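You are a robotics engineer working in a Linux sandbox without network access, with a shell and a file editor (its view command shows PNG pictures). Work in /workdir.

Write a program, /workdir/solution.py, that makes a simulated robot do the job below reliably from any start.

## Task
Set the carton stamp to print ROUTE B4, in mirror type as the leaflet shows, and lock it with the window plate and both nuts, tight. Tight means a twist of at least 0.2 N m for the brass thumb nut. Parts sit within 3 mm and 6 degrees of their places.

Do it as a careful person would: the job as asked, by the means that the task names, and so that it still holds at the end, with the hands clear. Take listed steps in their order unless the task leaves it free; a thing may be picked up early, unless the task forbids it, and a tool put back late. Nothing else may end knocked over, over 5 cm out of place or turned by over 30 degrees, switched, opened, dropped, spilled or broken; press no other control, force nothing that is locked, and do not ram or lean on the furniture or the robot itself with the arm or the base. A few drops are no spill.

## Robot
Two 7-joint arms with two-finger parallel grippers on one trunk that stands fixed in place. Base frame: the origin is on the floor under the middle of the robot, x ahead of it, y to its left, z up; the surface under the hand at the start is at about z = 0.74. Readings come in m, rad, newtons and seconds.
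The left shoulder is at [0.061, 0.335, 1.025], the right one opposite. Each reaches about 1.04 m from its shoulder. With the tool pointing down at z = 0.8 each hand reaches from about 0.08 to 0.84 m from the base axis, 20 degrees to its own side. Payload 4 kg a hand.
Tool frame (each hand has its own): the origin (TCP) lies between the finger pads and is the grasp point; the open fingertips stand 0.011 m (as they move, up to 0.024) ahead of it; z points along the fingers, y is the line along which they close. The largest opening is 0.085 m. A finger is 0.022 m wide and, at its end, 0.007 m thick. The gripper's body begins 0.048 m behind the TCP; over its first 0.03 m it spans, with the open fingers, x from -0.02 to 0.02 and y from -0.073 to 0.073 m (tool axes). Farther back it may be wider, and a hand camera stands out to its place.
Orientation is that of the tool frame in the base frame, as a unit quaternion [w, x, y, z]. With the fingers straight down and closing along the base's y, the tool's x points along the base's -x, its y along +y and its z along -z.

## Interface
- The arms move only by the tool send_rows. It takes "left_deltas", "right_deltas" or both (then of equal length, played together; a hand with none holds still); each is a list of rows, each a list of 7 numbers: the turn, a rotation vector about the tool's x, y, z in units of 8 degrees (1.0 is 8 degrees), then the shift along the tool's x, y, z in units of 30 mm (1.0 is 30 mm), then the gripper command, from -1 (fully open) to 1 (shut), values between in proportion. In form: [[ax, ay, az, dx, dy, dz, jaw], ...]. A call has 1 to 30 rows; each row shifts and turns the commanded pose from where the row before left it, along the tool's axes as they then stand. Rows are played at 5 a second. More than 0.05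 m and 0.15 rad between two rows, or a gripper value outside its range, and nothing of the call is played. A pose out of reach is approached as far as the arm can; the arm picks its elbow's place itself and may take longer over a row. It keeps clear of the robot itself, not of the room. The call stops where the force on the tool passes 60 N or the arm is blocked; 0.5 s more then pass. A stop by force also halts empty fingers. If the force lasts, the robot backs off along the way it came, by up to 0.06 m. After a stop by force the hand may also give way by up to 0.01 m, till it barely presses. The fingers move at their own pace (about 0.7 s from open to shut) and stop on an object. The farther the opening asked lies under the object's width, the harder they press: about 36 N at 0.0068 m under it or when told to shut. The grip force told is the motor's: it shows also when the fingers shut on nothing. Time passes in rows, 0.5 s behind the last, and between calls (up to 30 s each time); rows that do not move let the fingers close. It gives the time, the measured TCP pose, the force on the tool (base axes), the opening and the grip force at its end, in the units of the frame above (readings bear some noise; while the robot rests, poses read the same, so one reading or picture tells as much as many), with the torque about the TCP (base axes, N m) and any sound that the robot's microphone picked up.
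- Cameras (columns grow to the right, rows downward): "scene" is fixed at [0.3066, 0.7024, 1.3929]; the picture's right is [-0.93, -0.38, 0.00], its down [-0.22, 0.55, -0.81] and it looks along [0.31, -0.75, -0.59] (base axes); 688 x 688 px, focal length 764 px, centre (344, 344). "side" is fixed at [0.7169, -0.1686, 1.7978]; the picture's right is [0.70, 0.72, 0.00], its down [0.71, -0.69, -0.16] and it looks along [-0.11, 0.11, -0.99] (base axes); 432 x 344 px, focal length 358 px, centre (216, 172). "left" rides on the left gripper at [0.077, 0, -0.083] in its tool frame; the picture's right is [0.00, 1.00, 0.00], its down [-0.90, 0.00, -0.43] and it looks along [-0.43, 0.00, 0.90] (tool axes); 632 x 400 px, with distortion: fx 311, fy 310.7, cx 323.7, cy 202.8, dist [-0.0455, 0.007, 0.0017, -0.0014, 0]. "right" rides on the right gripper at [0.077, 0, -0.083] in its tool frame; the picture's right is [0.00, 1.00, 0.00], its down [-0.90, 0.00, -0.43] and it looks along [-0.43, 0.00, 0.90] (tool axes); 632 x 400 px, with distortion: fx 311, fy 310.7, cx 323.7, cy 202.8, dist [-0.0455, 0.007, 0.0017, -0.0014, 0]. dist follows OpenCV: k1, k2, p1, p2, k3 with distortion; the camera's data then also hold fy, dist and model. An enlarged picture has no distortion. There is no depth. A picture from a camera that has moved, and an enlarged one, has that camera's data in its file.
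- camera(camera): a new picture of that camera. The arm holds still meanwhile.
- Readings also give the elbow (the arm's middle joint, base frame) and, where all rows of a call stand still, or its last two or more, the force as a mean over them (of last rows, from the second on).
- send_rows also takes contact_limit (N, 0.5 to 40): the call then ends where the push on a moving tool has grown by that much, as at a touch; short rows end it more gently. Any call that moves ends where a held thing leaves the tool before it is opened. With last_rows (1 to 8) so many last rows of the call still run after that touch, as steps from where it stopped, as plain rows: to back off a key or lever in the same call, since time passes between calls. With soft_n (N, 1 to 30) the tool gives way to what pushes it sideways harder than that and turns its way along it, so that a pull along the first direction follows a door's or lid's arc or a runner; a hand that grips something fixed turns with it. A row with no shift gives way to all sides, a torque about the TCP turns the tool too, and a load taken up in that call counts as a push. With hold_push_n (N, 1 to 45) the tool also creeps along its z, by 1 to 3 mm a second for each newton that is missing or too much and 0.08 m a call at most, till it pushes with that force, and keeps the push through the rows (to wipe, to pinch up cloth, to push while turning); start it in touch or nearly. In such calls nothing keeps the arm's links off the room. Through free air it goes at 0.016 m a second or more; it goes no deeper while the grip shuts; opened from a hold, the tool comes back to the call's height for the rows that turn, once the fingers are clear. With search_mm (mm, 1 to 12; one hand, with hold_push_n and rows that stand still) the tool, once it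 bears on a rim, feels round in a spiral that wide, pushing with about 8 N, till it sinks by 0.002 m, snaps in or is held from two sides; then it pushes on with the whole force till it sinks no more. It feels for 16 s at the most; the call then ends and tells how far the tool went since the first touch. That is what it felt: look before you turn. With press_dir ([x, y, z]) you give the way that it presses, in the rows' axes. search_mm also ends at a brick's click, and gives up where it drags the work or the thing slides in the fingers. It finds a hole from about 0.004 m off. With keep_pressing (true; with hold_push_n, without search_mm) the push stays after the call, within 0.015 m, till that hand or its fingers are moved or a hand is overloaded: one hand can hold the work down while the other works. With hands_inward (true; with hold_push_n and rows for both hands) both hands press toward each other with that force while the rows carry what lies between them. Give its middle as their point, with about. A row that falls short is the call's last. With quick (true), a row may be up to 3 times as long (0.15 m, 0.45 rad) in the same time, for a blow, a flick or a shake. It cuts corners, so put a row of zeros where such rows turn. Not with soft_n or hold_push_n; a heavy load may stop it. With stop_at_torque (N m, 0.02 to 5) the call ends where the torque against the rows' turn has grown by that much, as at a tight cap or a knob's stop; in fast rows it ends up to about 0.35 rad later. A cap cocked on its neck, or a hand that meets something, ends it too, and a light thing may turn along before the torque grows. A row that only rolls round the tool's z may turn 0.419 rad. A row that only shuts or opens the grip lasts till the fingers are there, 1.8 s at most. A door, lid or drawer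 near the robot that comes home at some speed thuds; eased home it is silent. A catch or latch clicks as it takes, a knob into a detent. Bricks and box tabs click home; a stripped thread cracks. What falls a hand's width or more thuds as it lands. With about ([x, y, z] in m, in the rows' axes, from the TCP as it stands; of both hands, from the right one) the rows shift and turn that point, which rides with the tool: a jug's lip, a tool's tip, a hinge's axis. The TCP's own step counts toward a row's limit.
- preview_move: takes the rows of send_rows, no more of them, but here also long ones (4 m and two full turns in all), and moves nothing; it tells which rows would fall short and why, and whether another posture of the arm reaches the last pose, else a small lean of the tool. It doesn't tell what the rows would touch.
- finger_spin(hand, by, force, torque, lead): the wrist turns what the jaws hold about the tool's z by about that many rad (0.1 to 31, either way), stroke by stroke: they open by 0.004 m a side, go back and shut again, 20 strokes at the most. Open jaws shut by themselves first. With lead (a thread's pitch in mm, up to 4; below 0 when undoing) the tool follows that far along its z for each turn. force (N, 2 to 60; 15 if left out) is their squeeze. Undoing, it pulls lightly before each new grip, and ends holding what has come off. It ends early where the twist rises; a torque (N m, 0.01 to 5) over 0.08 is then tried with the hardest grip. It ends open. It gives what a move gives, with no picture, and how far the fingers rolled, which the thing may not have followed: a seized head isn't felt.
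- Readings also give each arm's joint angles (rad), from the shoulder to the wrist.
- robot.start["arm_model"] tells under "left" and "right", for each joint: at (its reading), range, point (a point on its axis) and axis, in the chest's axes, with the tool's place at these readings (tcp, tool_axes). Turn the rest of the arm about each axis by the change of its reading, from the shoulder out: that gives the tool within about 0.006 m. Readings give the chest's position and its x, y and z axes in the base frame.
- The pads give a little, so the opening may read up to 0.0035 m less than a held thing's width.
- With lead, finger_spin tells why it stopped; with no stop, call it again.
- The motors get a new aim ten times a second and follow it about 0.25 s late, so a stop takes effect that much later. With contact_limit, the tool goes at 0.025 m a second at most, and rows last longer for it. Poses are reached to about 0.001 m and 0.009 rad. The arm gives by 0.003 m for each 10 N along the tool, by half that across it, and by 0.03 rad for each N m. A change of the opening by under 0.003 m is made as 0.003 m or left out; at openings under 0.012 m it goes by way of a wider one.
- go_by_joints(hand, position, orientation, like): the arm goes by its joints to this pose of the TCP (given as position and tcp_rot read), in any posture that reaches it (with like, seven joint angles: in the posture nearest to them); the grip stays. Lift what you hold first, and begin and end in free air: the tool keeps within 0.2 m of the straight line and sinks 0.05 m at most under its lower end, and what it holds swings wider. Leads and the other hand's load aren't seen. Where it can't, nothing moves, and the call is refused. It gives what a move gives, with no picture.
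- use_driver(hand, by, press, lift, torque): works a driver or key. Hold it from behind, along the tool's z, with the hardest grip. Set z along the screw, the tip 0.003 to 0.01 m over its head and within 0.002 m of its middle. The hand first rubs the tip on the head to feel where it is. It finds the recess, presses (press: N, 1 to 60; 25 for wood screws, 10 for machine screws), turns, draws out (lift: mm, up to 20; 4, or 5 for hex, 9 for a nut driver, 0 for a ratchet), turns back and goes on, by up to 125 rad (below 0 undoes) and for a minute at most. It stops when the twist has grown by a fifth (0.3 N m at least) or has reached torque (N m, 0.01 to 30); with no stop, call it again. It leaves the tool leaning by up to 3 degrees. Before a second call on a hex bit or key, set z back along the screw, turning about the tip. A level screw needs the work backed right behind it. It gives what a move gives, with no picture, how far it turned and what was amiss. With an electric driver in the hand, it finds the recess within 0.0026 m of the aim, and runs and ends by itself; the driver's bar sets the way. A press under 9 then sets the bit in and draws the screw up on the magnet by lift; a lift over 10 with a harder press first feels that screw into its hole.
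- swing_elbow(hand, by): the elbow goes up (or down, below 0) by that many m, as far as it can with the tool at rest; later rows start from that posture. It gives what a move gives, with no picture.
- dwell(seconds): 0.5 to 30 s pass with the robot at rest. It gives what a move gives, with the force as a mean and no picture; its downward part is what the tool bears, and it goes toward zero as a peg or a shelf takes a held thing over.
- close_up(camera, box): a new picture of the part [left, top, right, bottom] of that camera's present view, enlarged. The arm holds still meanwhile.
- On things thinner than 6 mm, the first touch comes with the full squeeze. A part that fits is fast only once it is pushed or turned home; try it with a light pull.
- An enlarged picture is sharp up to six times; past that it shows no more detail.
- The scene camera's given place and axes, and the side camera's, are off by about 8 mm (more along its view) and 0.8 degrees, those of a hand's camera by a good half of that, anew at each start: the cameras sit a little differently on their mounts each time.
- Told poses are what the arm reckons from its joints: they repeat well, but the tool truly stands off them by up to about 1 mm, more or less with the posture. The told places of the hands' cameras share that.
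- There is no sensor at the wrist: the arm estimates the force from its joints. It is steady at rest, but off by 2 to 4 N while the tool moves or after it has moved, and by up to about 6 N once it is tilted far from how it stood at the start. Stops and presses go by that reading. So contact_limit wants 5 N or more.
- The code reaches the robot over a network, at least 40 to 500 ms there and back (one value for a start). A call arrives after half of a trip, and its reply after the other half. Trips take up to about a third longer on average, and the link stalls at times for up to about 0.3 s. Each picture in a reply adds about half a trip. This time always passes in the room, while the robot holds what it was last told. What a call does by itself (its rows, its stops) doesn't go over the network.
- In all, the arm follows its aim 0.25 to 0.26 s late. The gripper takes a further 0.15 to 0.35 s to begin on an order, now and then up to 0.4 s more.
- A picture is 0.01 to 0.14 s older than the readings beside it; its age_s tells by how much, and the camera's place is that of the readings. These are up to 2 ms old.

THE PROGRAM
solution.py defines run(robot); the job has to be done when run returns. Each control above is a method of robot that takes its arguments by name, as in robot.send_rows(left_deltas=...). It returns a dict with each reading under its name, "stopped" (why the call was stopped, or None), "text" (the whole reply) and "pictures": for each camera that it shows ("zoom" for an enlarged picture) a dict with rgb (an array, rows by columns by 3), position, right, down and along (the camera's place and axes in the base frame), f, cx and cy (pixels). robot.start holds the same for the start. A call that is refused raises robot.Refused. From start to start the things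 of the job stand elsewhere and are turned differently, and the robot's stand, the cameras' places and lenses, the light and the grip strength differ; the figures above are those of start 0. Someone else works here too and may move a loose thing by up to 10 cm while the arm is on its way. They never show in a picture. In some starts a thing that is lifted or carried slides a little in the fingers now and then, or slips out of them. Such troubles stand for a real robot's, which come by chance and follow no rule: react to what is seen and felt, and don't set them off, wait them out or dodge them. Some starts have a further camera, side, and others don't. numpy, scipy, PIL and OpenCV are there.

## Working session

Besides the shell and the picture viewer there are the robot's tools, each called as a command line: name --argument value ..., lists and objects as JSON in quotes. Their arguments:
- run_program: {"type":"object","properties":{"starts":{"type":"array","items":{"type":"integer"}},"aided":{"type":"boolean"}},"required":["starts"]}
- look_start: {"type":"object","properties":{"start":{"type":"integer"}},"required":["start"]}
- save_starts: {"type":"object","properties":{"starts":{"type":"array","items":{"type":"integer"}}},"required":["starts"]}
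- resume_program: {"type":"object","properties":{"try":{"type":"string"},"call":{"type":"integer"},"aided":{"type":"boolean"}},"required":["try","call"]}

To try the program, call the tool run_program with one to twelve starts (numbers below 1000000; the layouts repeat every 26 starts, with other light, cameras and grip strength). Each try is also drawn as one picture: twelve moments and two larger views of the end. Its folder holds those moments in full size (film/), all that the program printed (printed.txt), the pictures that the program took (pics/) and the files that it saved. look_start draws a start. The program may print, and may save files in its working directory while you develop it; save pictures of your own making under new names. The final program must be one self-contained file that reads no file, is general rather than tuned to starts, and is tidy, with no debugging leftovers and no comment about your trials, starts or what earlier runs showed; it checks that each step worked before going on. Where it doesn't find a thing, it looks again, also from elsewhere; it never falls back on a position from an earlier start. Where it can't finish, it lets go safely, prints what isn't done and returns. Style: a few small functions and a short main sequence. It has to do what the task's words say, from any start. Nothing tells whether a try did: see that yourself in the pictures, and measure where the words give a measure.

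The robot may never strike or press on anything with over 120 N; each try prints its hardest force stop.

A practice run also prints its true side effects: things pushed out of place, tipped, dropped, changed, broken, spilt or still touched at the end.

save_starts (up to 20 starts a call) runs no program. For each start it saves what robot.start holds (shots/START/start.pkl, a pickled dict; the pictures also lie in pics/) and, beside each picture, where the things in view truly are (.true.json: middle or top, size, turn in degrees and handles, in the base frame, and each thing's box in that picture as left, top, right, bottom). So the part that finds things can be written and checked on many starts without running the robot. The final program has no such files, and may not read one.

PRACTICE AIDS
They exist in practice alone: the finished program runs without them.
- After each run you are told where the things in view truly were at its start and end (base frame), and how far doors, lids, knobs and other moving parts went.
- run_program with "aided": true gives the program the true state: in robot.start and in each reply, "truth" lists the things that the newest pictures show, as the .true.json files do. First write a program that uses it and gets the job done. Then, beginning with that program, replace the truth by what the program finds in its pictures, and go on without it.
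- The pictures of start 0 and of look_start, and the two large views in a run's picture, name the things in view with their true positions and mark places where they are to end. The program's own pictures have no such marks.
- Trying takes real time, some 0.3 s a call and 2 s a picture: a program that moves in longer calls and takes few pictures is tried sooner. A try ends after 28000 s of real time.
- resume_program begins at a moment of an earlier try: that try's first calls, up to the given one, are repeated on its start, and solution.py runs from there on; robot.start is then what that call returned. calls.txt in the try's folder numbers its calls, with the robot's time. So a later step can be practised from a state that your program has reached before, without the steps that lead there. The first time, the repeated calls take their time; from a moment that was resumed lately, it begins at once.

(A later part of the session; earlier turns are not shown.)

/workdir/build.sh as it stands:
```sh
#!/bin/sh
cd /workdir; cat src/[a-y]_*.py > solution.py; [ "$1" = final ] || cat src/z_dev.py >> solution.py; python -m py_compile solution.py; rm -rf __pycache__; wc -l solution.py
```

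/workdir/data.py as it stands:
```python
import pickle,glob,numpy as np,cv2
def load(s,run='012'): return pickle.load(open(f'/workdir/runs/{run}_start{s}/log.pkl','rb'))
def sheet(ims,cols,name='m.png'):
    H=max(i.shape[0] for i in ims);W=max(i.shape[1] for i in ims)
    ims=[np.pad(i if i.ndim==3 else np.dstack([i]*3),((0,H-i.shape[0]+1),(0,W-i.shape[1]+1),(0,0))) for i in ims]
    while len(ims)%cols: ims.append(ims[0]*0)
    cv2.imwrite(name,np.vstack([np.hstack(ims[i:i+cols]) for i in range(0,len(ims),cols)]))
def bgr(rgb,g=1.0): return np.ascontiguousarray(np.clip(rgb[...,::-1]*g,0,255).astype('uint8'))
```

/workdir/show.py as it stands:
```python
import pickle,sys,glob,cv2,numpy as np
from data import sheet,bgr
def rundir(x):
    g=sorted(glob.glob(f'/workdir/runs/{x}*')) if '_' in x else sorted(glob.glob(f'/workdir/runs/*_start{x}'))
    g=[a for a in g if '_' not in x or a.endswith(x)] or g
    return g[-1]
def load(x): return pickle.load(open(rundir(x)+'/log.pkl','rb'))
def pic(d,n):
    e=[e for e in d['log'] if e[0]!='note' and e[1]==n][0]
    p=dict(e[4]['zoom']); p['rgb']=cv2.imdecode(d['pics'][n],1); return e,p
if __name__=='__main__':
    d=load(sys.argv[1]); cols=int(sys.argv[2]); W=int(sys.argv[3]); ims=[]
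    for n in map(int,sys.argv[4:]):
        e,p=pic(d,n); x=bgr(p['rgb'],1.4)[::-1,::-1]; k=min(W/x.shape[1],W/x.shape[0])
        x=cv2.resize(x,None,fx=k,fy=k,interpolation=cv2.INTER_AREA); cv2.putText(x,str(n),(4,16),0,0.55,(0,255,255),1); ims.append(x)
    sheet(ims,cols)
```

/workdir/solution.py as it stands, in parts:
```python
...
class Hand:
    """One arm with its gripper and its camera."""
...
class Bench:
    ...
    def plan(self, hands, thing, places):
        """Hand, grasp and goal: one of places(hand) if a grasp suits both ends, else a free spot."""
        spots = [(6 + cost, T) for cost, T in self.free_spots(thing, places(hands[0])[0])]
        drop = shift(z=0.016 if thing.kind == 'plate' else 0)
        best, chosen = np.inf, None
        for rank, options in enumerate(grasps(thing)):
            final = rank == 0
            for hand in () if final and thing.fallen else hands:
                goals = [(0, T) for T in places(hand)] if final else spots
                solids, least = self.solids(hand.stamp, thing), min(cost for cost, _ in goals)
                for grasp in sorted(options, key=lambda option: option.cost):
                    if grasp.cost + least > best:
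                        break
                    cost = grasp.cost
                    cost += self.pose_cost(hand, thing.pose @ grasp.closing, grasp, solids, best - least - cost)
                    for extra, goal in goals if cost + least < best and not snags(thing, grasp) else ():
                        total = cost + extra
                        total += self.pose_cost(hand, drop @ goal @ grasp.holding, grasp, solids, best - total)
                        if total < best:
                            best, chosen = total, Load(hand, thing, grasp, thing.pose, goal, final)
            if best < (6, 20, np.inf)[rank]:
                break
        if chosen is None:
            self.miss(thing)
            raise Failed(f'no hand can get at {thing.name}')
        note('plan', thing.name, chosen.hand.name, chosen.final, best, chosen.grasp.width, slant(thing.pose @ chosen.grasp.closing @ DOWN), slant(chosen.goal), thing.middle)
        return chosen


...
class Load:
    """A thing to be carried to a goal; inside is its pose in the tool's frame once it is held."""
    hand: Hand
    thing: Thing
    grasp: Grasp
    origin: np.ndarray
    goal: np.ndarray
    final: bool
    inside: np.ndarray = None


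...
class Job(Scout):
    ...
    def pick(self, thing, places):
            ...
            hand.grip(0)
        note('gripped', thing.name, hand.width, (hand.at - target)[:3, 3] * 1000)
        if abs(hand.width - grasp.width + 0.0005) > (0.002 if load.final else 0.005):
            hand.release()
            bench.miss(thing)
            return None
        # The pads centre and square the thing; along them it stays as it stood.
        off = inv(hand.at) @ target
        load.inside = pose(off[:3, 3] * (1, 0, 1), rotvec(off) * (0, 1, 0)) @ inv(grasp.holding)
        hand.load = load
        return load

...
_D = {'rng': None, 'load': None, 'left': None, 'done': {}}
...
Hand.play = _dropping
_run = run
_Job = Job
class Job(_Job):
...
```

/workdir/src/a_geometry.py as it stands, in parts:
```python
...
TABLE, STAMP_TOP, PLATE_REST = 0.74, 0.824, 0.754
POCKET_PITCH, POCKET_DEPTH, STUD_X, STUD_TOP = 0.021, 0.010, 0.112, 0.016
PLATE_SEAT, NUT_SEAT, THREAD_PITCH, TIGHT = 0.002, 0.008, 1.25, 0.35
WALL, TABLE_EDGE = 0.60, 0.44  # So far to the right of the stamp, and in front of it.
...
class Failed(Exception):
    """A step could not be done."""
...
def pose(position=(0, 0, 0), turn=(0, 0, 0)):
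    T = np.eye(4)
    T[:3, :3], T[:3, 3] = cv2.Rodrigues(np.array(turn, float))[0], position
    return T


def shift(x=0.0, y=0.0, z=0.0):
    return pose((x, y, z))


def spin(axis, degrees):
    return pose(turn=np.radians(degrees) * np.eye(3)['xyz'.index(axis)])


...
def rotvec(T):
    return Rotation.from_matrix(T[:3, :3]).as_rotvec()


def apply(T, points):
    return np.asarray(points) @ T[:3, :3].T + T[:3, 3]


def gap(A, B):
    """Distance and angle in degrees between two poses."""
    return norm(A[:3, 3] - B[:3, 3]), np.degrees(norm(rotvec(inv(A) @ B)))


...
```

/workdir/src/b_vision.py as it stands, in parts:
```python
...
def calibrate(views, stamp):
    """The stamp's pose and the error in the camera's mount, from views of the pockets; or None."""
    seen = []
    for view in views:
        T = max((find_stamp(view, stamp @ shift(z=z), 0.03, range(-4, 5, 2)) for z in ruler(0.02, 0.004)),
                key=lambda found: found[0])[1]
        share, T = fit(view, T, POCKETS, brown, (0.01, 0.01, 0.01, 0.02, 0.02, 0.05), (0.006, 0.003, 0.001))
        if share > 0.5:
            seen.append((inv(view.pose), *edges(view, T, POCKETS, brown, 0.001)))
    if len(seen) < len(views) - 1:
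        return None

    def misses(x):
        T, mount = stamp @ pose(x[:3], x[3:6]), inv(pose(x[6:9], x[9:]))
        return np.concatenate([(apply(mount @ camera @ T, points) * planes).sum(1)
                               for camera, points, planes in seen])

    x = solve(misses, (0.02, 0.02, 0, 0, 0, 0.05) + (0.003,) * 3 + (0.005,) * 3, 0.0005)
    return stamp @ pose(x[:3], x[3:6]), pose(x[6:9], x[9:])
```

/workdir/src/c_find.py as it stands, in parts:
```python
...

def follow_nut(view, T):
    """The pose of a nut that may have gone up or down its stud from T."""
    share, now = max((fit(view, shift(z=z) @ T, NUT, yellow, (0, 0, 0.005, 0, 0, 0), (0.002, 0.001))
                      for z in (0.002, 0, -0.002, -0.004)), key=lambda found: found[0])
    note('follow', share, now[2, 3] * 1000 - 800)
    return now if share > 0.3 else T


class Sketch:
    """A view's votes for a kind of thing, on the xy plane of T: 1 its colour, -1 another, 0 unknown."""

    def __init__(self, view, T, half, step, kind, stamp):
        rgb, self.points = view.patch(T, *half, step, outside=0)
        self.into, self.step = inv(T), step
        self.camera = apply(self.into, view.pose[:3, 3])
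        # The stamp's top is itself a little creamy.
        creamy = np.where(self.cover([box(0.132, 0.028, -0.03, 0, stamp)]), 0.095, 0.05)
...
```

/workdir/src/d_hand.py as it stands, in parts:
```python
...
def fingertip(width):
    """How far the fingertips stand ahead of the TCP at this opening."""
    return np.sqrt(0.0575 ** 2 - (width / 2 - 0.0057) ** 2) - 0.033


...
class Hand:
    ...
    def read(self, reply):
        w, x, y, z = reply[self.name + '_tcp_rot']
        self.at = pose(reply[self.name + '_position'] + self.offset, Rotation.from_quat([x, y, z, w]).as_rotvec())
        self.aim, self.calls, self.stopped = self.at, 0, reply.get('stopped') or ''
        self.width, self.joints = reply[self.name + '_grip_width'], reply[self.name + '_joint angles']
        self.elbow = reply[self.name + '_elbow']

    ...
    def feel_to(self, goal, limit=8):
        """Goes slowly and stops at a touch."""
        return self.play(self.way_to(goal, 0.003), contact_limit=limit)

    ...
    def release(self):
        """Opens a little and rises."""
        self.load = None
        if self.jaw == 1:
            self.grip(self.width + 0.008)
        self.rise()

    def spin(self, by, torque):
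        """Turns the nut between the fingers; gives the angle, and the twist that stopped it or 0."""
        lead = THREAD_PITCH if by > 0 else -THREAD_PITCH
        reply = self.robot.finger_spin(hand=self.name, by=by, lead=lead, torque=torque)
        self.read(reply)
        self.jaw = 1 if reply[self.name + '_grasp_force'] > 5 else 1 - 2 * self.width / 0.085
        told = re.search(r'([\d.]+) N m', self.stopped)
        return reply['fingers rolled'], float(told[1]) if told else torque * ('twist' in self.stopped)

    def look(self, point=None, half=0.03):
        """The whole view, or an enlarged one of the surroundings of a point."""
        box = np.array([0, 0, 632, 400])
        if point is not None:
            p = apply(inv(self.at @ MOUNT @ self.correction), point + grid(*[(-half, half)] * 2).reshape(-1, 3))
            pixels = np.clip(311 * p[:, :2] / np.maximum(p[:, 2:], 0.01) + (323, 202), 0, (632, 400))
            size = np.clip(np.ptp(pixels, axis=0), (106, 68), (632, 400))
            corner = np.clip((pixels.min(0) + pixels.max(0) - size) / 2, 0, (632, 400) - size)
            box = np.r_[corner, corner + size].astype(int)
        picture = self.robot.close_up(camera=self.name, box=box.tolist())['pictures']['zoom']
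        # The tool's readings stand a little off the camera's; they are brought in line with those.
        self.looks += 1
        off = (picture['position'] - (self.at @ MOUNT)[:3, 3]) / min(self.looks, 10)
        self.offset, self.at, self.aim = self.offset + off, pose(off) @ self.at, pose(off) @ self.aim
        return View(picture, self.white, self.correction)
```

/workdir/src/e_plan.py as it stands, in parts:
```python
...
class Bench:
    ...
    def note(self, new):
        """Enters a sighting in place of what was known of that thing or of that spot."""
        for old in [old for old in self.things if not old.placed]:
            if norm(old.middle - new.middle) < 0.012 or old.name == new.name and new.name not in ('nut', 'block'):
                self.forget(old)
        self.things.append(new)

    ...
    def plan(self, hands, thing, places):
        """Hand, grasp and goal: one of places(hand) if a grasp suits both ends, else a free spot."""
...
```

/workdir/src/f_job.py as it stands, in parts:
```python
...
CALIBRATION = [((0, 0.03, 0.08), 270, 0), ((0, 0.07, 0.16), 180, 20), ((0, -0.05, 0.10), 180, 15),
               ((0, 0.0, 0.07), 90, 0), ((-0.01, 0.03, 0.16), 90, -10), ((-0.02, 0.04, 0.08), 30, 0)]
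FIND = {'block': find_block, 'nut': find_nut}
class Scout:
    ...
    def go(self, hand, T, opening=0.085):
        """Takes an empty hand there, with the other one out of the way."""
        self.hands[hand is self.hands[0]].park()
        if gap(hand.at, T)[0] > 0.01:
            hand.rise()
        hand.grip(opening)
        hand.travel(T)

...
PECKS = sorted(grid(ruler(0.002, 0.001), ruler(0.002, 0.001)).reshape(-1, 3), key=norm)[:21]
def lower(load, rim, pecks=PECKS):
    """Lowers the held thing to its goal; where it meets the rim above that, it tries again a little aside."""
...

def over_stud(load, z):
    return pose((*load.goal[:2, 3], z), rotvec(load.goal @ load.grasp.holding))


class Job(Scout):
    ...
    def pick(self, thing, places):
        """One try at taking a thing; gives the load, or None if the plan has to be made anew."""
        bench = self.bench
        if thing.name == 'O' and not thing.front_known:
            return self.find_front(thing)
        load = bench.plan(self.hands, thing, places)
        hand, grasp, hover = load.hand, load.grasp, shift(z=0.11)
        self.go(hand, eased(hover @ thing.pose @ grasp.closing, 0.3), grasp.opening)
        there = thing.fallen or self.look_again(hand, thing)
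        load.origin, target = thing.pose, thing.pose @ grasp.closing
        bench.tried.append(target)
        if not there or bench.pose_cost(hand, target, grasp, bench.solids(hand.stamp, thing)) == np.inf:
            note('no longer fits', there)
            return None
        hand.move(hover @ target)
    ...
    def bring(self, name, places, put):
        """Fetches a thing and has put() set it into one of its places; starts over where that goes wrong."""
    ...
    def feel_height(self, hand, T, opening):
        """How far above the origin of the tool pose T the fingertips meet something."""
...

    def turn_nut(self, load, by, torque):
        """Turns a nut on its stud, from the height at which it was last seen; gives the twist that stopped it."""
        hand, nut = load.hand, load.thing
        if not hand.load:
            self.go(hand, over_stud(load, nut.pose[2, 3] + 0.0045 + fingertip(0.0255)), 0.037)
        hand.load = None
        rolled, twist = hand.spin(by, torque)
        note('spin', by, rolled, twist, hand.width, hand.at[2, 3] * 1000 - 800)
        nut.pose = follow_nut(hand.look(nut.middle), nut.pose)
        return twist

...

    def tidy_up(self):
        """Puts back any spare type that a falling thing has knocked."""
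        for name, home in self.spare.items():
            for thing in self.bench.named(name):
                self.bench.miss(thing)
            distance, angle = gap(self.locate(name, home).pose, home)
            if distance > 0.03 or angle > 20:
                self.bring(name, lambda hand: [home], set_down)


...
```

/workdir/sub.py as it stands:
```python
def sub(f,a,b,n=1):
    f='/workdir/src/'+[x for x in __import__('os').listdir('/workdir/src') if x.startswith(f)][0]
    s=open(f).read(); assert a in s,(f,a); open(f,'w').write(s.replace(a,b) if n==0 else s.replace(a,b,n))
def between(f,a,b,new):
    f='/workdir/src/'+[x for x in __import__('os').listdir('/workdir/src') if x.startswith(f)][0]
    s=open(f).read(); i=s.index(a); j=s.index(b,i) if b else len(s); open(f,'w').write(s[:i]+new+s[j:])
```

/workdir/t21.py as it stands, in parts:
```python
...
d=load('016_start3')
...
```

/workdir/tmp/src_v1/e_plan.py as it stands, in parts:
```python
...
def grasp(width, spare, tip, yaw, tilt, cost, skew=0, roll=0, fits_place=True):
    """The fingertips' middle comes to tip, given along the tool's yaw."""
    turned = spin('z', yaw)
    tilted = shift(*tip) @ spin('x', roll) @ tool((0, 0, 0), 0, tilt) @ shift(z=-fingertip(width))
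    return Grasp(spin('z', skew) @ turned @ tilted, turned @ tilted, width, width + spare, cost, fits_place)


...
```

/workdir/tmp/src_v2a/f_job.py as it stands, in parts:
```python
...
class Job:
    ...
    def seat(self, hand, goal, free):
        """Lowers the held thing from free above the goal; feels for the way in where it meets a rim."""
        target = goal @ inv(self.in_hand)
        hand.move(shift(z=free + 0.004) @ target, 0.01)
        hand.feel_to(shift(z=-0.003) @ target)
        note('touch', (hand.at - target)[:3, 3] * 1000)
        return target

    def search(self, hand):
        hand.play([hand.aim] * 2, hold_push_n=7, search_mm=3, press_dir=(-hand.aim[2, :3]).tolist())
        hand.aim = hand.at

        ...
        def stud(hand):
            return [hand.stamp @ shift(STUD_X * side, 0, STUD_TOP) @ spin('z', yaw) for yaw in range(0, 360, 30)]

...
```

```bash
cd /workdir && cp -r src tmp/src_023 && python - <<'E'
from sub import *
sub('f','((-0.01, 0.03, 0.16), 90, -10)','((-0.01, -0.025, 0.16), 90, -10)')
sub('b','''        if share > 0.5:
            seen''','''        # A fit that is one pocket off has a share of 6/7 at the most.
        if share > 0.87:
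            seen''')
sub('b','len(seen) < len(views) - 1','len(seen) < len(views) - 2')
between('c','def follow_nut','class Sketch','')
between('d','    def spin(self','    def look(','''    def spin(self, by, torque, force=15):
        """Turns the nut between the fingers; gives the twist that stopped it, or 0."""
        self.load, lead = None, THREAD_PITCH if by > 0 else -THREAD_PITCH
        reply = self.robot.finger_spin(hand=self.name, by=by, lead=lead, torque=torque, force=force)
        self.read(reply)
        note('spin', by, torque, reply['fingers rolled'], self.stopped, self.width, self.at[2, 3] * 1000 - 800)
        self.jaw = 1 if reply[self.name + '_grasp_force'] > 5 else 1 - 2 * self.width / 0.085
        told = re.search(r'([\\d.]+) N m', self.stopped)
        return float(told[1]) if told else torque * ('twist' in self.stopped)

''')
between('f','    def turn_nut','    def tidy_up','''    def turn_nut(self, load, *how):
        """Turns the nut on a stud. Just above the plate, the fingers have it at any height."""
        hand, target = load.hand, over_stud(load, NUT_SEAT + 0.0045 + fingertip(0.0255))
        if gap(hand.at, target)[0] > 0.01:
            self.go(hand, shift(z=0.025) @ target, 0.037)
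            hand.feel_to(target)
        else:
            self.go(hand, target, 0.037)
        return hand.spin(*how)

    def nut_height(self, load):
        """How far a nut stands above its seat."""
        return self.feel_height(load.hand, over_stud(load, NUT_SEAT + 0.013), 0)

    def run_down(self, load):
        """Sets a nut on its stud and turns it till it meets the plate; takes it off again if it does not."""
        hand = load.hand
        if hand.load:
            lower(load, 0, PECKS[:1])
            hand.spin(12.5, SNUG)
        for attempt in range(7):
            twist = self.turn_nut(load, 12.5, SNUG)
            if hand.width < 0.02:
                raise Lost
            if (twist or attempt > 3) and self.nut_height(load) < 0.002:
                load.thing.pose = shift(z=NUT_SEAT - STUD_TOP) @ load.goal
                return
        for _ in range(5):
            self.turn_nut(load, -12.5, 1, 60)
            if hand.jaw == 1:
                hand.load = load
                break
        raise Failed('a nut does not run down its stud')

    def start_nut(self, side):
        def studs(hand):
            return [hand.stamp @ shift(STUD_X * side, 0, STUD_TOP) @ spin('z', yaw) for yaw in range(0, 360, 30)]

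        return self.bring('nut', studs, self.run_down)

    def tighten(self, load):
        """Tells whether the nut is felt to be tight. A weak grip may slip short of the first twist asked."""
        return any(self.turn_nut(load, 7, twist, 60) > twist - 0.03 for twist in TIGHT)

    def lock(self):
        """One nut alone would tip the plate, so the first is eased off till the second is down too."""
        first = self.start_nut(1)
        self.turn_nut(first, -5.5, 1)
        second = self.start_nut(-1)
        for tries_left in (2, 1, 0):
            tight = [self.tighten(load) for load in (second, first, second, first)]
            heights = [self.nut_height(load) for load in (first, second)]
            if all(tight[2:]) and max(heights) < 0.0022:
                return
            if max(heights) >= 0.0022 and tries_left:
                first, second = (first, second) if heights[0] < heights[1] else (second, first)
                self.turn_nut(first, -8, 1, 60)
        raise Failed('the nuts do not come tight with the plate level')

''')
sub('f','''def over_stud(load, z):
    return pose((*load.goal[:2, 3], z), rotvec(load.goal @ load.grasp.holding))''','''def over_stud(load, height):
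    return pose((*load.goal[:2, 3], STAMP_TOP + height), rotvec(load.goal @ load.grasp.holding))''')
sub('a','PLATE_SEAT, NUT_SEAT, THREAD_PITCH, TIGHT = 0.002, 0.008, 1.25, 0.35','''PLATE_SEAT, NUT_SEAT = 0.002, 0.008
THREAD_PITCH, SNUG, TIGHT = 1.25, 0.06, (0.35, 0.35, 0.3, 0.26)  # In mm, and in N m.''')
sub('f','''        load = bench.plan(self.hands, thing, places)
        hand, grasp''','''        goal = places(self.hands[0])[0]
        if thing.kind == 'nut' and norm(apply(inv(goal), thing.middle)[:2]) < 0.007:
            # It may have caught the thread, so it is not pulled off but turned where it is.
            thing.pose, thing.fallen = goal, False
            return bench.plan(self.hands, thing, places)
        load = bench.plan(self.hands, thing, places)
        hand, grasp''')
E
./build.sh
```

```text
1451 solution.py
```

```bash
cd /workdir && python - <<'E'
from sub import *
sub('f','''        if gap(hand.at, target)[0] > 0.01:
            self.go(hand, shift(z=0.025) @ target, 0.037)
            hand.feel_to(target)
        else:
            self.go(hand, target, 0.037)
        return''','''        self.go(hand, shift(z=0.025) @ target, 0.037)
        hand.feel_to(target)
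        return''')
sub('f','if hand.width < 0.02:','if hand.width < 0.023:')
sub('e','Load(hand, thing, grasp, thing.pose, goal, final)','Load(hand, thing, grasp, thing.pose, goal, final, inv(grasp.holding))')
sub('e','''inside is its pose in the tool's frame once it is held."""''','''inside is its pose in the tool's frame."""''')
sub('e','    inside: np.ndarray = None','    inside: np.ndarray')
sub('f','''        load.inside = pose(off[:3, 3] * (1, 0, 1), rotvec(off) * (0, 1, 0)) @ inv(grasp.holding)''','''        load.inside = pose(off[:3, 3] * (1, 0, 1), rotvec(off) * (0, 1, 0)) @ load.inside''')
sub('z','''_run = run
''','''ONSTUD = False
_spin = Hand.spin
def _spinning(self, by, torque, force=15):
    if ONSTUD and self.load:
        _D['stud'] = _D.get('stud', 0) + 1
        if _D['stud'] == 1: _spin(self, by, torque, force)
        if _D['stud'] <= 2: note('INJECTED on stud'); raise Lost
    return _spin(self, by, torque, force)
Hand.spin = _spinning
_run = run
''')
E
./build.sh; echo "ONSTUD = True" >> solution.py
```

```text
1457 solution.py
```

run_program --starts '[106,111,110]' --aided true

```text
start 106: the program ran to its end; ended at 774 s after 391 calls; force stops 0; side effects: none; picture: runs/026_start106/film.png
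truly, at the start (base frame, m): letter r block middle [0.779, 0.324, 0.758], turned 157.0 degrees; letter o block middle [0.775, -0.179, 0.758], turned 78.0 degrees; letter u block middle [0.533, 0.051, 0.758], turned 156.0 degrees; letter t block middle [0.45, 0.064, 0.758], turned 97.0 degrees; letter e block middle [0.587, 0.075, 0.758], turned -14.0 degrees; letter b block middle [0.715, 0.339, 0.758], turned -127.0 degrees; figure four block middle [0.744, 0.106, 0.758], turned -14.0 degrees; window plate middle [0.795, 0.07, 0.757], turned -90.0 degrees; brass thumb nut middle [0.735, 0.229, 0.746], turned -80.0 degrees; brass thumb nut middle [0.72, -0.189, 0.746], turned 39.0 degrees; figure seven block middle [0.635, -0.19, 0.758], turned -95.0 degrees; carton stamp middle [0.665, 0.07, 0.795], turned -90.0 degrees
truly, at the end (base frame, m): letter r block middle [0.664, 0.007, 0.832], turned -90.0 degrees; letter o block middle [0.664, 0.027, 0.832], turned -90.0 degrees; letter u block middle [0.665, 0.049, 0.832], turned -90.0 degrees; letter t block middle [0.664, 0.07, 0.832], turned -90.0 degrees; letter e block middle [0.665, 0.091, 0.832], turned -90.0 degrees; letter b block middle [0.664, 0.112, 0.832], turned -90.0 degrees; figure four block middle [0.665, 0.133, 0.832], turned -90.0 degrees; window plate middle [0.665, 0.071, 0.829], turned -90.0 degrees; brass thumb nut middle [0.523, -0.018, 0.746], turned -175.0 degrees; brass thumb nut middle [0.664, -0.042, 0.843], turned -53.0 degrees; black thumb nut middle [0.575, 0.582, 0.746], turned 90.0 degrees; figure two block middle [0.675, 0.27, 0.758], turned -96.0 degrees; black thumb nut middle [0.633, 0.582, 0.746], turned 90.0 degrees; figure seven block middle [0.635, -0.19, 0.758],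 turned -95.0 degrees; black thumb nut middle [0.575, 0.64, 0.746], turned 90.0 degrees; arch beam middle [0.697, 0.553, 0.748], turned -90.0 degrees
Stopped: nut does not go into its place. Not done: tightening the nuts, tidying up.

start 111: the program ran to its end; ended at 1272 s after 504 calls; force stops 0; side effects: none; picture: runs/026_start111/film.png
truly, at the start (base frame, m): letter r block middle [0.561, 0.288, 0.758], turned 158.0 degrees; letter o block middle [0.743, -0.333, 0.758], turned -68.0 degrees; letter u block middle [0.571, -0.226, 0.758], turned 71.0 degrees; letter t block middle [0.744, 0.247, 0.758], turned 99.0 degrees; letter e block middle [0.566, -0.079, 0.758], turned -120.0 degrees; letter b block middle [0.55, 0.064, 0.758], turned 104.0 degrees; figure four block middle [0.749, -0.243, 0.758], turned 130.0 degrees; window plate middle [0.845, -0.03, 0.757], turned -90.0 degrees; brass thumb nut middle [0.607, 0.068, 0.746], turned -97.0 degrees; brass thumb nut middle [0.548, 0.122, 0.746], turned -36.0 degrees; figure seven block middle [0.685, -0.29, 0.758], turned -95.0 degrees; carton stamp middle [0.715, -0.03, 0.795], turned -90.0 degrees
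truly, at the end (base frame, m): letter r block middle [0.714, -0.093, 0.832], turned -91.0 degrees; letter o block middle [0.714, -0.072, 0.832], turned -90.0 degrees; letter u block middle [0.714, -0.051, 0.832], turned -90.0 degrees; letter t block middle [0.714, -0.03, 0.832], turned -90.0 degrees; letter e block middle [0.714, -0.009, 0.832], turned -90.0 degrees; letter b block middle [0.714, 0.012, 0.832], turned -90.0 degrees; figure four block middle [0.714, 0.033, 0.832], turned -90.0 degrees; window plate middle [0.715, -0.03, 0.829], turned -90.0 degrees; brass thumb nut middle [0.714, -0.142, 0.838], turned -37.0 degrees; brass thumb nut middle [0.144, 0.083, 0.052], turned 18.0 degrees; black thumb nut middle [0.625, 0.482, 0.746], turned 90.0 degrees; black thumb nut middle [0.625, 0.54, 0.746], turned 90.0 degrees; figure seven block middle [0.685, -0.29, 0.758], turned -95.0 degrees; black thumb nut middle [0.683, 0.482, 0.746], turned 90.0 degrees; black thumb nut middle [0.683, 0.54, 0.746], turned 90.0 degrees; arch beam middle [0.747, 0.453, 0.748], turned -90.0 degrees
Stopped: nut is not in sight. Not done: tightening the nuts, tidying up.

start 110: the program ran to its end; ended at 1800 s after 525 calls; force stops 0; side effects: none; picture: runs/026_start110/film.png
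truly, at the start (base frame, m): letter r block middle [0.581, 0.221, 0.758], turned 132.0 degrees; letter o block middle [0.607, -0.28, 0.758], turned -7.0 degrees; letter u block middle [0.793, -0.282, 0.758], turned 14.0 degrees; letter t block middle [0.686, 0.179, 0.758], turned 10.0 degrees; letter e block middle [0.503, -0.126, 0.758], turned -103.0 degrees; letter b block middle [0.597, 0.137, 0.758], turned -25.0 degrees; figure four block middle [0.556, -0.128, 0.758], turned -155.0 degrees; window plate middle [0.795, -0.08, 0.757], turned -90.0 degrees; brass thumb nut middle [0.413, 0.0, 0.746], turned 167.0 degrees; brass thumb nut middle [0.554, 0.067, 0.746], turned 126.0 degrees; figure two block middle [0.675, 0.12, 0.758], turned -96.0 degrees; carton stamp middle [0.665, -0.08, 0.795], turned -90.0 degrees; figure seven block middle [0.635, -0.34, 0.758], turned -95.0 degrees
truly, at the end (base frame, m): letter r block middle [0.664, -0.142, 0.832], turned -90.0 degrees; letter o block middle [0.665, -0.121, 0.832], turned -90.0 degrees; letter u block middle [0.665, -0.101, 0.832], turned -90.0 degrees; letter t block middle [0.665, -0.08, 0.832], turned -89.0 degrees; letter e block middle [0.665, -0.059, 0.832], turned -90.0 degrees; letter b block middle [0.665, -0.038, 0.832], turned -90.0 degrees; figure four block middle [0.665, -0.017, 0.832], turned -90.0 degrees; window plate middle [0.664, -0.08, 0.829], turned -90.0 degrees; brass thumb nut middle [0.666, 0.032, 0.838], turned 123.0 degrees; brass thumb nut middle [0.665, -0.192, 0.838], turned 129.0 degrees; black thumb nut middle [0.575, 0.432, 0.746], turned 90.0 degrees; black thumb nut middle [0.575, 0.49, 0.746], turned 90.0 degrees; figure seven block middle [0.635, -0.34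, 0.758], turned -95.0 degrees; black thumb nut middle [0.633, 0.432, 0.746], turned 90.0 degrees; black thumb nut middle [0.633, 0.49, 0.746], turned 90.0 degrees; arch beam middle [0.697, 0.403, 0.748], turned -90.0 degrees
The stamp is set to ROUTE B4 and locked.
```

```bash
cd /workdir && for s in 106 111 110; do echo == $s; sed -n '/gripped plate/,$p' runs/026_start$s/dev.txt | grep -v -E " set | nut 0\.[0-9]+ [01]|tuck" | sed 's/the twist at the wrist rose to the torque asked for/T/' | cut -c1-120 | head -62; done
```

```text
== 106
#232 t425 gripped plate 0.0464 [ 0.  -0.5  0.1]
#236 t434 touch [0. 0.] [0.8 0.  5.9] 14.87
#243 t446 height -1.88
#243 t446 plan nut right True 1.115 0.0255 0 0 [ 0.716 -0.19   0.746]
#251 t463 seen nut (0.0029 0)
#255 t471 gripped nut 0.0255 [-0.   0.3 -0. ]
#260 t482 touch [0. 0.] [-0.3 -0.2 -1.4] 6.5
#261 t540 spin 12.5 0.06 12.5  0.0384 63.34
#261 t540 INJECTED on stud
#261 t540 LOST nut [ 0.664 -0.043  0.863]
#262 t541 plan nut left True 1.535 0.0255 0 0 [0.734 0.228 0.746]
#271 t557 seen nut (0.0001902 0)
#275 t565 gripped nut 0 [-0.3 -0.5 -0.2]
#281 t578 strays nut ([ 0.661 -0.046  0.843])
#281 t578 plan nut left False 8.261 0.0255 12 0 [0.795 0.197 0.746]
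#286 t585 seen nut (0.0006896 0)
#290 t594 gripped nut 0.0239 [-0.3  0.2 -0.3]
#296 t609 plan nut right True 0.0001174 0.0255 0 0 [ 0.52  -0.02   0.746]
#303 t620 seen nut (0.002156 0.09416)
#307 t629 gripped nut 0.0255 [1.3 0.7 0.3]
#311 t636 touch [0. 0.] [0.8 0.2 9.2] 6.5
#311 t636 FAILED nut does not go into its place
#322 t655 strays nut ([ 0.662 -0.041  0.842])
#322 t655 plan nut right True 0.00232 0.0255 0 0 [ 0.521 -0.019  0.746]
#328 t663 seen nut (0.0003767 0)
#332 t671 gripped nut 0.0239 [ 0.2 -0.3 -1. ]
#336 t679 touch [0. 0.] [-0.2  0.5 10.7] 6.5
#336 t679 FAILED nut does not go into its place
#339 t683 STOP send_rows row 6 (right hand): the held thing left the tool; the commanded pose is now the measured o
#346 t693 strays nut ([ 0.662 -0.042  0.842])
#346 t693 plan nut right True 0.004728 0.0255 0 0 [ 0.52  -0.019  0.746]
#351 t700 seen nut (0.0007502 0)
#355 t708 gripped nut 0.0255 [ 0.2 -0.2 -0.1]
#359 t715 touch [0. 0.] [-0.2 -0.5  9.2] 6.5
#359 t715 FAILED nut does not go into its place
#369 t732 strays nut ([ 0.662 -0.041  0.842])
#369 t732 plan nut right True 0.04257 0.0255 0 0 [ 0.52  -0.019  0.746]
#375 t741 seen nut (0.001143 0)
#379 t749 gripped nut 0.0255 [ 0.3 -0.  -0.8]
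#383 t757 touch [0. 0.] [-0.3 -0.4  9.3] 6.5
#383 t757 FAILED nut does not go into its place
== 111
#221 t427 gripped plate 0.0458 [-0.3  0.2  0.7]
#225 t437 touch [0. 0.] [ 0.1 -0.2  8.8] 16.72
#232 t451 height 6.944
#236 t460 height 7.144
#236 t460 LOST plate [ 0.716 -0.03   0.93 ]
#240 t467 strays plate ([ 0.714 -0.117  0.825] [0.714 0.041 0.855])
#251 t487 stray plate 0.0925 [ 0.714 -0.033  0.831] 160.9
#251 t487 fallen plate 1.399 [ 0.714 -0.033  0.831] 19.06
#251 t487 plan plate right False 40.07 0.046 2.859 1.207e-06 [ 0.714 -0.033  0.831]
#258 t519 gripped plate 0.0458 [-0.  -0.1  0.3]
#269 t548 strays plate ([0.444 0.1   0.748])
#281 t574 stray plate 0.9963 [0.44  0.021 0.743] 0.2138
#281 t574 fallen plate 1.37 [0.44  0.021 0.743] 0
#281 t574 plan plate right True 2.248 0.046 8 0 [0.44  0.021 0.743]
#286 t588 seen plate (0.002313 1.061)
#290 t597 gripped plate 0.0458 [-0.3 -0.4  0.6]
#294 t608 touch [0. 0.] [ 0.8 -0.2 -0. ] 6.5
#301 t622 height -0.3344
#301 t622 plan nut right True 0.001186 0.0255 0 0 [0.607 0.068 0.746]
#306 t628 seen nut (0.0003978 0)
#310 t637 gripped nut 0.0255 [-0.2  0.5 -0.7]
#314 t647 touch [0. 0.] [-0.3  0.1 -0.9] 6.5
#315 t707 spin 12.5 0.06 12.5  0.0388 62.77
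#315 t707 INJECTED on stud
#315 t707 LOST nut [ 0.715 -0.142  0.863]
#316 t708 plan nut right True 0.001187 0.0255 0 0 [0.548 0.123 0.746]
#323 t720 seen nut (0.0007014 0)
#327 t729 gripped nut 0.0255 [-0.5 -0.1 -0.2]
#328 t731 STOP send_rows row 8 (right hand): the held thing left the tool; the commanded pose is now the measured o
#328 t731 LOST nut [0.548 0.122 0.902]
#335 t744 strays nut ([ 0.714 -0.147  0.842])
#341 t762 stray nut 0 [ 0.715 -0.145  0.846] 125.1
#341 t762 fallen nut 1.499 [ 0.715 -0.145  0.846] 125.1
#341 t762 plan nut right True 0.002323 0.0255 0 0 [ 0.715 -0.142  0.846]
#348 t847 spin 12.5 0.06 12.5  0.0388 60.02
#356 t925 spin 12.5 0.06 12.5  0.0388 58.32
#364 t984 spin 12.5 0.06 4.538 T 0.0388 59.32
#371 t998 height -1.897
#376 t1033 spin -5.5 1 -5.498  0.0388 62.02
#381 t1044 strays nut ()
#383 t1047 strays nut ()
#388 t1058 strays nut ()
#390 t1061 strays nut ()
#394 t1070 strays nut ()
#397 t1074 strays nut ()
#399 t1077 strays nut ()
#404 t1087 strays nut ()
#406 t1091 strays nut ()
#408 t1094 strays nut ()
#408 t1094 FAILED nut is not in sight
#412 t1103 strays nut ()
#414 t1105 strays nut ()
#418 t1115 strays nut ()
#420 t1118 strays nut ()
#425 t1127 strays nut ()
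#428 t1131 strays nut ()
#430 t1134 strays nut ()
#434 t1144 strays nut ()
#436 t1147 strays nut ()
#438 t1150 strays nut ()
#438 t1150 FAILED nut is not in sight
#442 t1160 strays nut ()
== 110
#218 t390 gripped plate 0.0461 [ 0.5 -0.1  1.7]
#222 t399 touch [0. 0.] [ 0.7 -0.1  7.6] 15.35
#229 t412 height -0.6834
#229 t412 plan nut right True 0.0009709 0.0255 0 0 [0.553 0.067 0.746]
#235 t419 seen nut (0.0008177 0)
#239 t428 gripped nut 0.0256 [-0.7 -0.1 -1. ]
#243 t437 touch [0. 0.] [-1.1 -0.8 -0.9] 6.5
#244 t497 spin 12.5 0.06 12.5  0.0374 63.66
#244 t497 INJECTED on stud
#244 t497 LOST nut [ 0.665 -0.191  0.864]
#245 t498 plan nut right True 0.001159 0.0255 0 0 [ 0.413 -0.     0.746]
#252 t509 seen nut (0.0005389 0)
#256 t518 gripped nut 0.0252 [ 0.  -0.5 -0.5]
#261 t527 touch [0. 0.] [-0.   0.3  9.1] 6.5
#261 t527 FAILED nut does not go into its place
#276 t550 strays nut ()
#280 t554 strays nut ([ 0.665 -0.19   0.843])
#280 t554 plan nut right True 0.001178 0.0255 0 0 [ 0.412 -0.     0.746]
#287 t567 seen nut (0.000203 0)
#291 t576 gripped nut 0.0256 [-0.3 -0.4 -0.8]
#296 t585 touch [0. 0.] [0.1 0.1 9.5] 6.5
#296 t585 FAILED nut does not go into its place
#308 t607 strays nut ([ 0.663 -0.192  0.841])
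#316 t628 stray nut 0.009542 [ 0.664 -0.189  0.844] 111.4
#316 t628 fallen nut 1.426 [ 0.664 -0.189  0.844] 111.4
#316 t628 plan nut right True 0.001949 0.0255 0 0 [ 0.665 -0.191  0.846]
#323 t706 spin 12.5 0.06 12.5  0.036 57.11
#331 t783 spin 12.5 0.06 12.5  0.0374 58.81
#339 t827 spin 12.5 0.06 3.91 T 0.0374 59.91
#346 t841 height -1.608
#351 t875 spin -5.5 1 -5.498  0.0389 61.81
#359 t888 strays nut ()
#362 t890 strays nut ()
#362 t890 plan nut right True 0.0002488 0.0255 0 0 [ 0.412 -0.     0.746]
#367 t897 seen nut (0.0002671 0)
#371 t906 gripped nut 0.0241 [ 1.  -0.2  0.6]
#375 t916 touch [0. 0.] [ 0.1  0.4 -1. ] 6.5
#375 t916 INJECTED on stud
#375 t916 LOST nut [0.665 0.033 0.867]
#385 t929 strays nut ([0.663 0.03  0.841])
#399 t959 stray nut -0.01718 [0.665 0.032 0.846] 75.72
#399 t959 fallen nut 1.443 [0.665 0.032 0.846] 75.72
#399 t959 plan nut right True 0.0001145 0.0255 0 0 [0.665 0.033 0.846]
#404 t1038 spin 12.5 0.06 12.5  0.036 59.47
#410 t1108 spin 12.5 0.06 12.5  0.0364 58.57
#416 t1188 spin 12.5 0.06 11.78 T 0.0374 59.37
#424 t1204 height -0.8451
#429 t1252 spin 7 0.35 6.999  0.0385 60.57
#435 t1306 spin 7 0.35 6.999  0.0392 59.17
#441 t1331 spin 7 0.3 0.681 T 0.0385 60.47
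#447 t1391 spin 7 0.35 6.999  0.0396 61.57
#454 t1445 spin 7 0.35 6.999  0.0389 60.27
#460 t1504 spin 7 0.3 6.999  0.0392 60.87
#466 t1559 spin 7 0.26 6.999  0.0392 60.47
#472 t1633 spin 7 0.35 6.423  0.0392 60.07
#485 t1696 spin 7 0.35 3.176 T 0.0389 59.87
#491 t1744 spin 7 0.35 4.625 T 0.0389 60.67
#498 t1758 height -1.045
#502 t1767 height -1.045
#511 t1776 strays 2 ([0.768 0.436 0.748])
#517 t1776 strays A ([0.768 0.434 0.748])
#523 t1794 strays 7 ([ 0.53  -0.39   0.748] [ 0.588 -0.354  0.748])
```

```bash
cd /workdir && python - <<'E'
from sub import *
sub('f','''        if hand.load:
            lower(load, 0, PECKS[:1])
            hand.spin(12.5, SNUG)
''','''        try:
            if hand.load:
                lower(load, 0, PECKS[:1])
                hand.spin(12.5, SNUG)
        except Lost:
            # Lost right over the stud, it may have landed on it.
            if norm((hand.at - load.goal)[:2, 3]) > 0.01:
                raise
            hand.release()
''')
between('f','    def tighten','    def lock','''    def tighten(self, load):
        """Turns a nut till the twist is felt, or till the hardest grip has slipped round it for two turns."""
        felt = any(self.turn_nut(load, 7, TIGHT, 60) > 0.3 for _ in range(2))
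        return felt or load.hand.width > 0.023

''')
sub('a','1.25, 0.06, (0.35, 0.35, 0.3, 0.26)','1.25, 0.06, 0.35')
sub('z','''        if _D['stud'] == 1: _spin(self, by, torque, force)
''','')
E
./build.sh; python - <<'E'
from show import *
d=load('026_start110'); last=None
for e in d['log']:
    if e[0]=='finger_spin' and e[1]>415: print(e[1],e[2],e[3]['fingers rolled'],[(t['centre'][1],t['yaw']) for t in e[3].get('truth',[]) if 'brass' in t['name']])
E
grep -h "LOST" runs/0{1,2}*/dev.txt | grep -v plate | awk '{print $4}' | sort | uniq -c
```

```text
1463 solution.py
416 {'hand': 'right', 'by': 12.5, 'lead': 1.25, 'torque': 0.06, 'force': 15} 11.781 [(0.033, -170.0), (-0.191, 172.0)]
429 {'hand': 'right', 'by': 7, 'lead': 1.25, 'torque': 0.35, 'force': 60} 6.999 [(0.033, 127.0), (-0.191, 172.0)]
435 {'hand': 'right', 'by': 7, 'lead': 1.25, 'torque': 0.35, 'force': 60} 6.999 [(0.033, 124.0), (-0.191, 172.0)]
441 {'hand': 'right', 'by': 7, 'lead': 1.25, 'torque': 0.3, 'force': 60} 0.681 [(0.033, 124.0), (-0.191, 172.0)]
447 {'hand': 'right', 'by': 7, 'lead': 1.25, 'torque': 0.35, 'force': 60} 6.999 [(0.033, 124.0), (-0.191, 137.0)]
454 {'hand': 'right', 'by': 7, 'lead': 1.25, 'torque': 0.35, 'force': 60} 6.999 [(0.033, 124.0), (-0.191, 133.0)]
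460 {'hand': 'right', 'by': 7, 'lead': 1.25, 'torque': 0.3, 'force': 60} 6.999 [(0.032, 124.0), (-0.192, 131.0)]
466 {'hand': 'right', 'by': 7, 'lead': 1.25, 'torque': 0.26, 'force': 60} 6.999 [(0.032, 124.0), (-0.192, 130.0)]
472 {'hand': 'right', 'by': 7, 'lead': 1.25, 'torque': 0.35, 'force': 60} 6.423 [(0.032, 124.0), (-0.192, 131.0)]
485 {'hand': 'right', 'by': 7, 'lead': 1.25, 'torque': 0.35, 'force': 60} 3.176 [(0.032, 123.0), (-0.192, 131.0)]
491 {'hand': 'right', 'by': 7, 'lead': 1.25, 'torque': 0.35, 'force': 60} 4.625 [(0.032, 123.0), (-0.192, 129.0)]
      4 4
      5 B
      5 E
      1 O
      9 R
      1 T
     10 U
     29 nut
```

```bash
cd /workdir && echo "ONSTUD = True" >> solution.py && cat > ev.sh <<'E'
#!/bin/sh
# ev.sh RUNNUMBER: the unusual events of each start
for d in /workdir/runs/$1_*; do echo "== $(basename $d): $(grep -E 'LOST|FAILED|gone|CRASH|INJECTED|no longer|STOP|gripped \w+ 0 ' $d/dev.txt | grep -v 'left the tool' | sed 's/ t[0-9]* / /' | cut -c1-70 | head -${2:-8} | tr '\n' ';')"; done
E
chmod +x ev.sh; ./ev.sh 023
```

```text
== 023_start104: 
== 023_start106: #299 STOP finger_spin the grip shut on nothing;#300 LOST nut [0.664 0.179 0.869];#329 LOST nut [0.656 0.182 0.931];#358 LOST nut [0.625 0.122 0.931];#387 LOST nut [0.653 0.158 0.93 ];#442 LOST nut [0.617 0.119 0.93 ];#470 LOST nut [0.671 0.18  0.929];#524 LOST nut [0.629 0.128 0.93 ];
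== 023_start110: 
== 023_start111: #242 LOST nut [0.607 0.068 0.845];#374 STOP finger_spin it turns too hard, or the strokes slip, at about;
== 023_start112: 
== 023_start113: #101 LOST R [ 0.6   -0.123  0.929];#200 LOST R [ 0.585 -0.118  0.929];
== 023_start114: #246 LOST plate [0.79  0.024 0.876];#265 gripped plate 0 [ 0.7 -0.5  0.7];
== 023_start116: 
== 023_start117: 
== 023_start118: #189 LOST 4 [ 0.472 -0.164  0.912];#271 LOST nut [0.479 0.049 0.837];#380 LOST nut [0.522 0.024 0.923];#474 STOP finger_spin it turns too hard, or the strokes slip, at about;
== 023_start119: 
== 023_start120: 
```

run_program --starts '[106,118]' --aided true

```text
start 106: the program ran to its end; ended at 1197 s after 378 calls; force stops 0; side effects: none; picture: runs/027_start106/film.png
truly, at the start (base frame, m): letter r block middle [0.779, 0.324, 0.758], turned 157.0 degrees; letter o block middle [0.775, -0.179, 0.758], turned 78.0 degrees; letter u block middle [0.533, 0.051, 0.758], turned 156.0 degrees; letter t block middle [0.45, 0.064, 0.758], turned 97.0 degrees; letter e block middle [0.587, 0.075, 0.758], turned -14.0 degrees; letter b block middle [0.715, 0.339, 0.758], turned -127.0 degrees; figure four block middle [0.744, 0.106, 0.758], turned -14.0 degrees; window plate middle [0.795, 0.07, 0.757], turned -90.0 degrees; brass thumb nut middle [0.735, 0.229, 0.746], turned -80.0 degrees; brass thumb nut middle [0.72, -0.189, 0.746], turned 39.0 degrees; figure seven block middle [0.635, -0.19, 0.758], turned -95.0 degrees; carton stamp middle [0.665, 0.07, 0.795], turned -90.0 degrees
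truly, at the end (base frame, m): letter r block middle [0.664, 0.007, 0.832], turned -90.0 degrees; letter o block middle [0.664, 0.027, 0.832], turned -90.0 degrees; letter u block middle [0.664, 0.049, 0.832], turned -90.0 degrees; letter t block middle [0.665, 0.069, 0.832], turned -90.0 degrees; letter e block middle [0.664, 0.09, 0.832], turned -90.0 degrees; letter b block middle [0.665, 0.112, 0.832], turned -90.0 degrees; figure four block middle [0.665, 0.133, 0.832], turned -90.0 degrees; window plate middle [0.665, 0.07, 0.829], turned -90.0 degrees; brass thumb nut middle [0.665, 0.182, 0.838], turned -21.0 degrees; brass thumb nut middle [0.664, -0.042, 0.838], turned -32.0 degrees; black thumb nut middle [0.575, 0.582, 0.746], turned 90.0 degrees; figure two block middle [0.675, 0.27, 0.758], turned -96.0 degrees; black thumb nut middle [0.633, 0.582, 0.746], turned 90.0 degrees; figure seven block middle [0.635, -0.19, 0.758], turned -95.0 degrees; black thumb nut middle [0.575, 0.64, 0.746], turned 90.0 degrees; arch beam middle [0.697, 0.553, 0.748], turned -90.0 degrees
The stamp is set to ROUTE B4 and locked.

start 118: the program ran to its end; ended at 1145 s after 377 calls; force stops 0; side effects: none; picture: runs/027_start118/film.png
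truly, at the start (base frame, m): letter r block middle [0.68, 0.26, 0.758], turned 76.0 degrees; letter o block middle [0.475, -0.044, 0.758], turned 32.0 degrees; letter u block middle [0.739, 0.122, 0.758], turned 179.0 degrees; letter t block middle [0.561, -0.118, 0.758], turned -180.0 degrees; letter e block middle [0.602, -0.087, 0.758], turned -31.0 degrees; letter b block middle [0.565, 0.23, 0.758], turned 31.0 degrees; figure four block middle [0.474, -0.161, 0.758], turned 57.0 degrees; window plate middle [0.795, -0.03, 0.757], turned -90.0 degrees; brass thumb nut middle [0.56, 0.162, 0.746], turned -54.0 degrees; brass thumb nut middle [0.478, 0.049, 0.746], turned -138.0 degrees; carton stamp middle [0.665, -0.03, 0.795], turned -90.0 degrees; figure seven block middle [0.635, -0.29, 0.758], turned -95.0 degrees
truly, at the end (base frame, m): letter r block middle [0.665, -0.093, 0.832], turned -90.0 degrees; letter o block middle [0.665, -0.072, 0.832], turned -90.0 degrees; letter u block middle [0.665, -0.051, 0.832], turned -90.0 degrees; letter t block middle [0.665, -0.03, 0.832], turned -90.0 degrees; letter e block middle [0.665, -0.009, 0.832], turned -90.0 degrees; letter b block middle [0.665, 0.012, 0.832], turned -90.0 degrees; figure four block middle [0.665, 0.033, 0.832], turned -90.0 degrees; window plate middle [0.665, -0.03, 0.829], turned -91.0 degrees; brass thumb nut middle [0.665, 0.082, 0.838], turned -78.0 degrees; brass thumb nut middle [0.665, -0.142, 0.838], turned -160.0 degrees; black thumb nut middle [0.575, 0.482, 0.746], turned 90.0 degrees; black thumb nut middle [0.575, 0.54, 0.746], turned 90.0 degrees; figure seven block middle [0.635, -0.29, 0.758], turned -95.0 degrees; black thumb nut middle [0.633, 0.482, 0.746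], turned 90.0 degrees; black thumb nut middle [0.633, 0.54, 0.746], turned 90.0 degrees; arch beam middle [0.697, 0.453, 0.748], turned -90.0 degrees
The stamp is set to ROUTE B4 and locked.
```

```bash
cd /workdir && ./build.sh && ./ev.sh 027
```

```text
1463 solution.py
== 027_start106: #238 INJECTED on stud;#296 INJECTED on stud;
== 027_start118: #248 INJECTED on stud;#306 INJECTED on stud;
```

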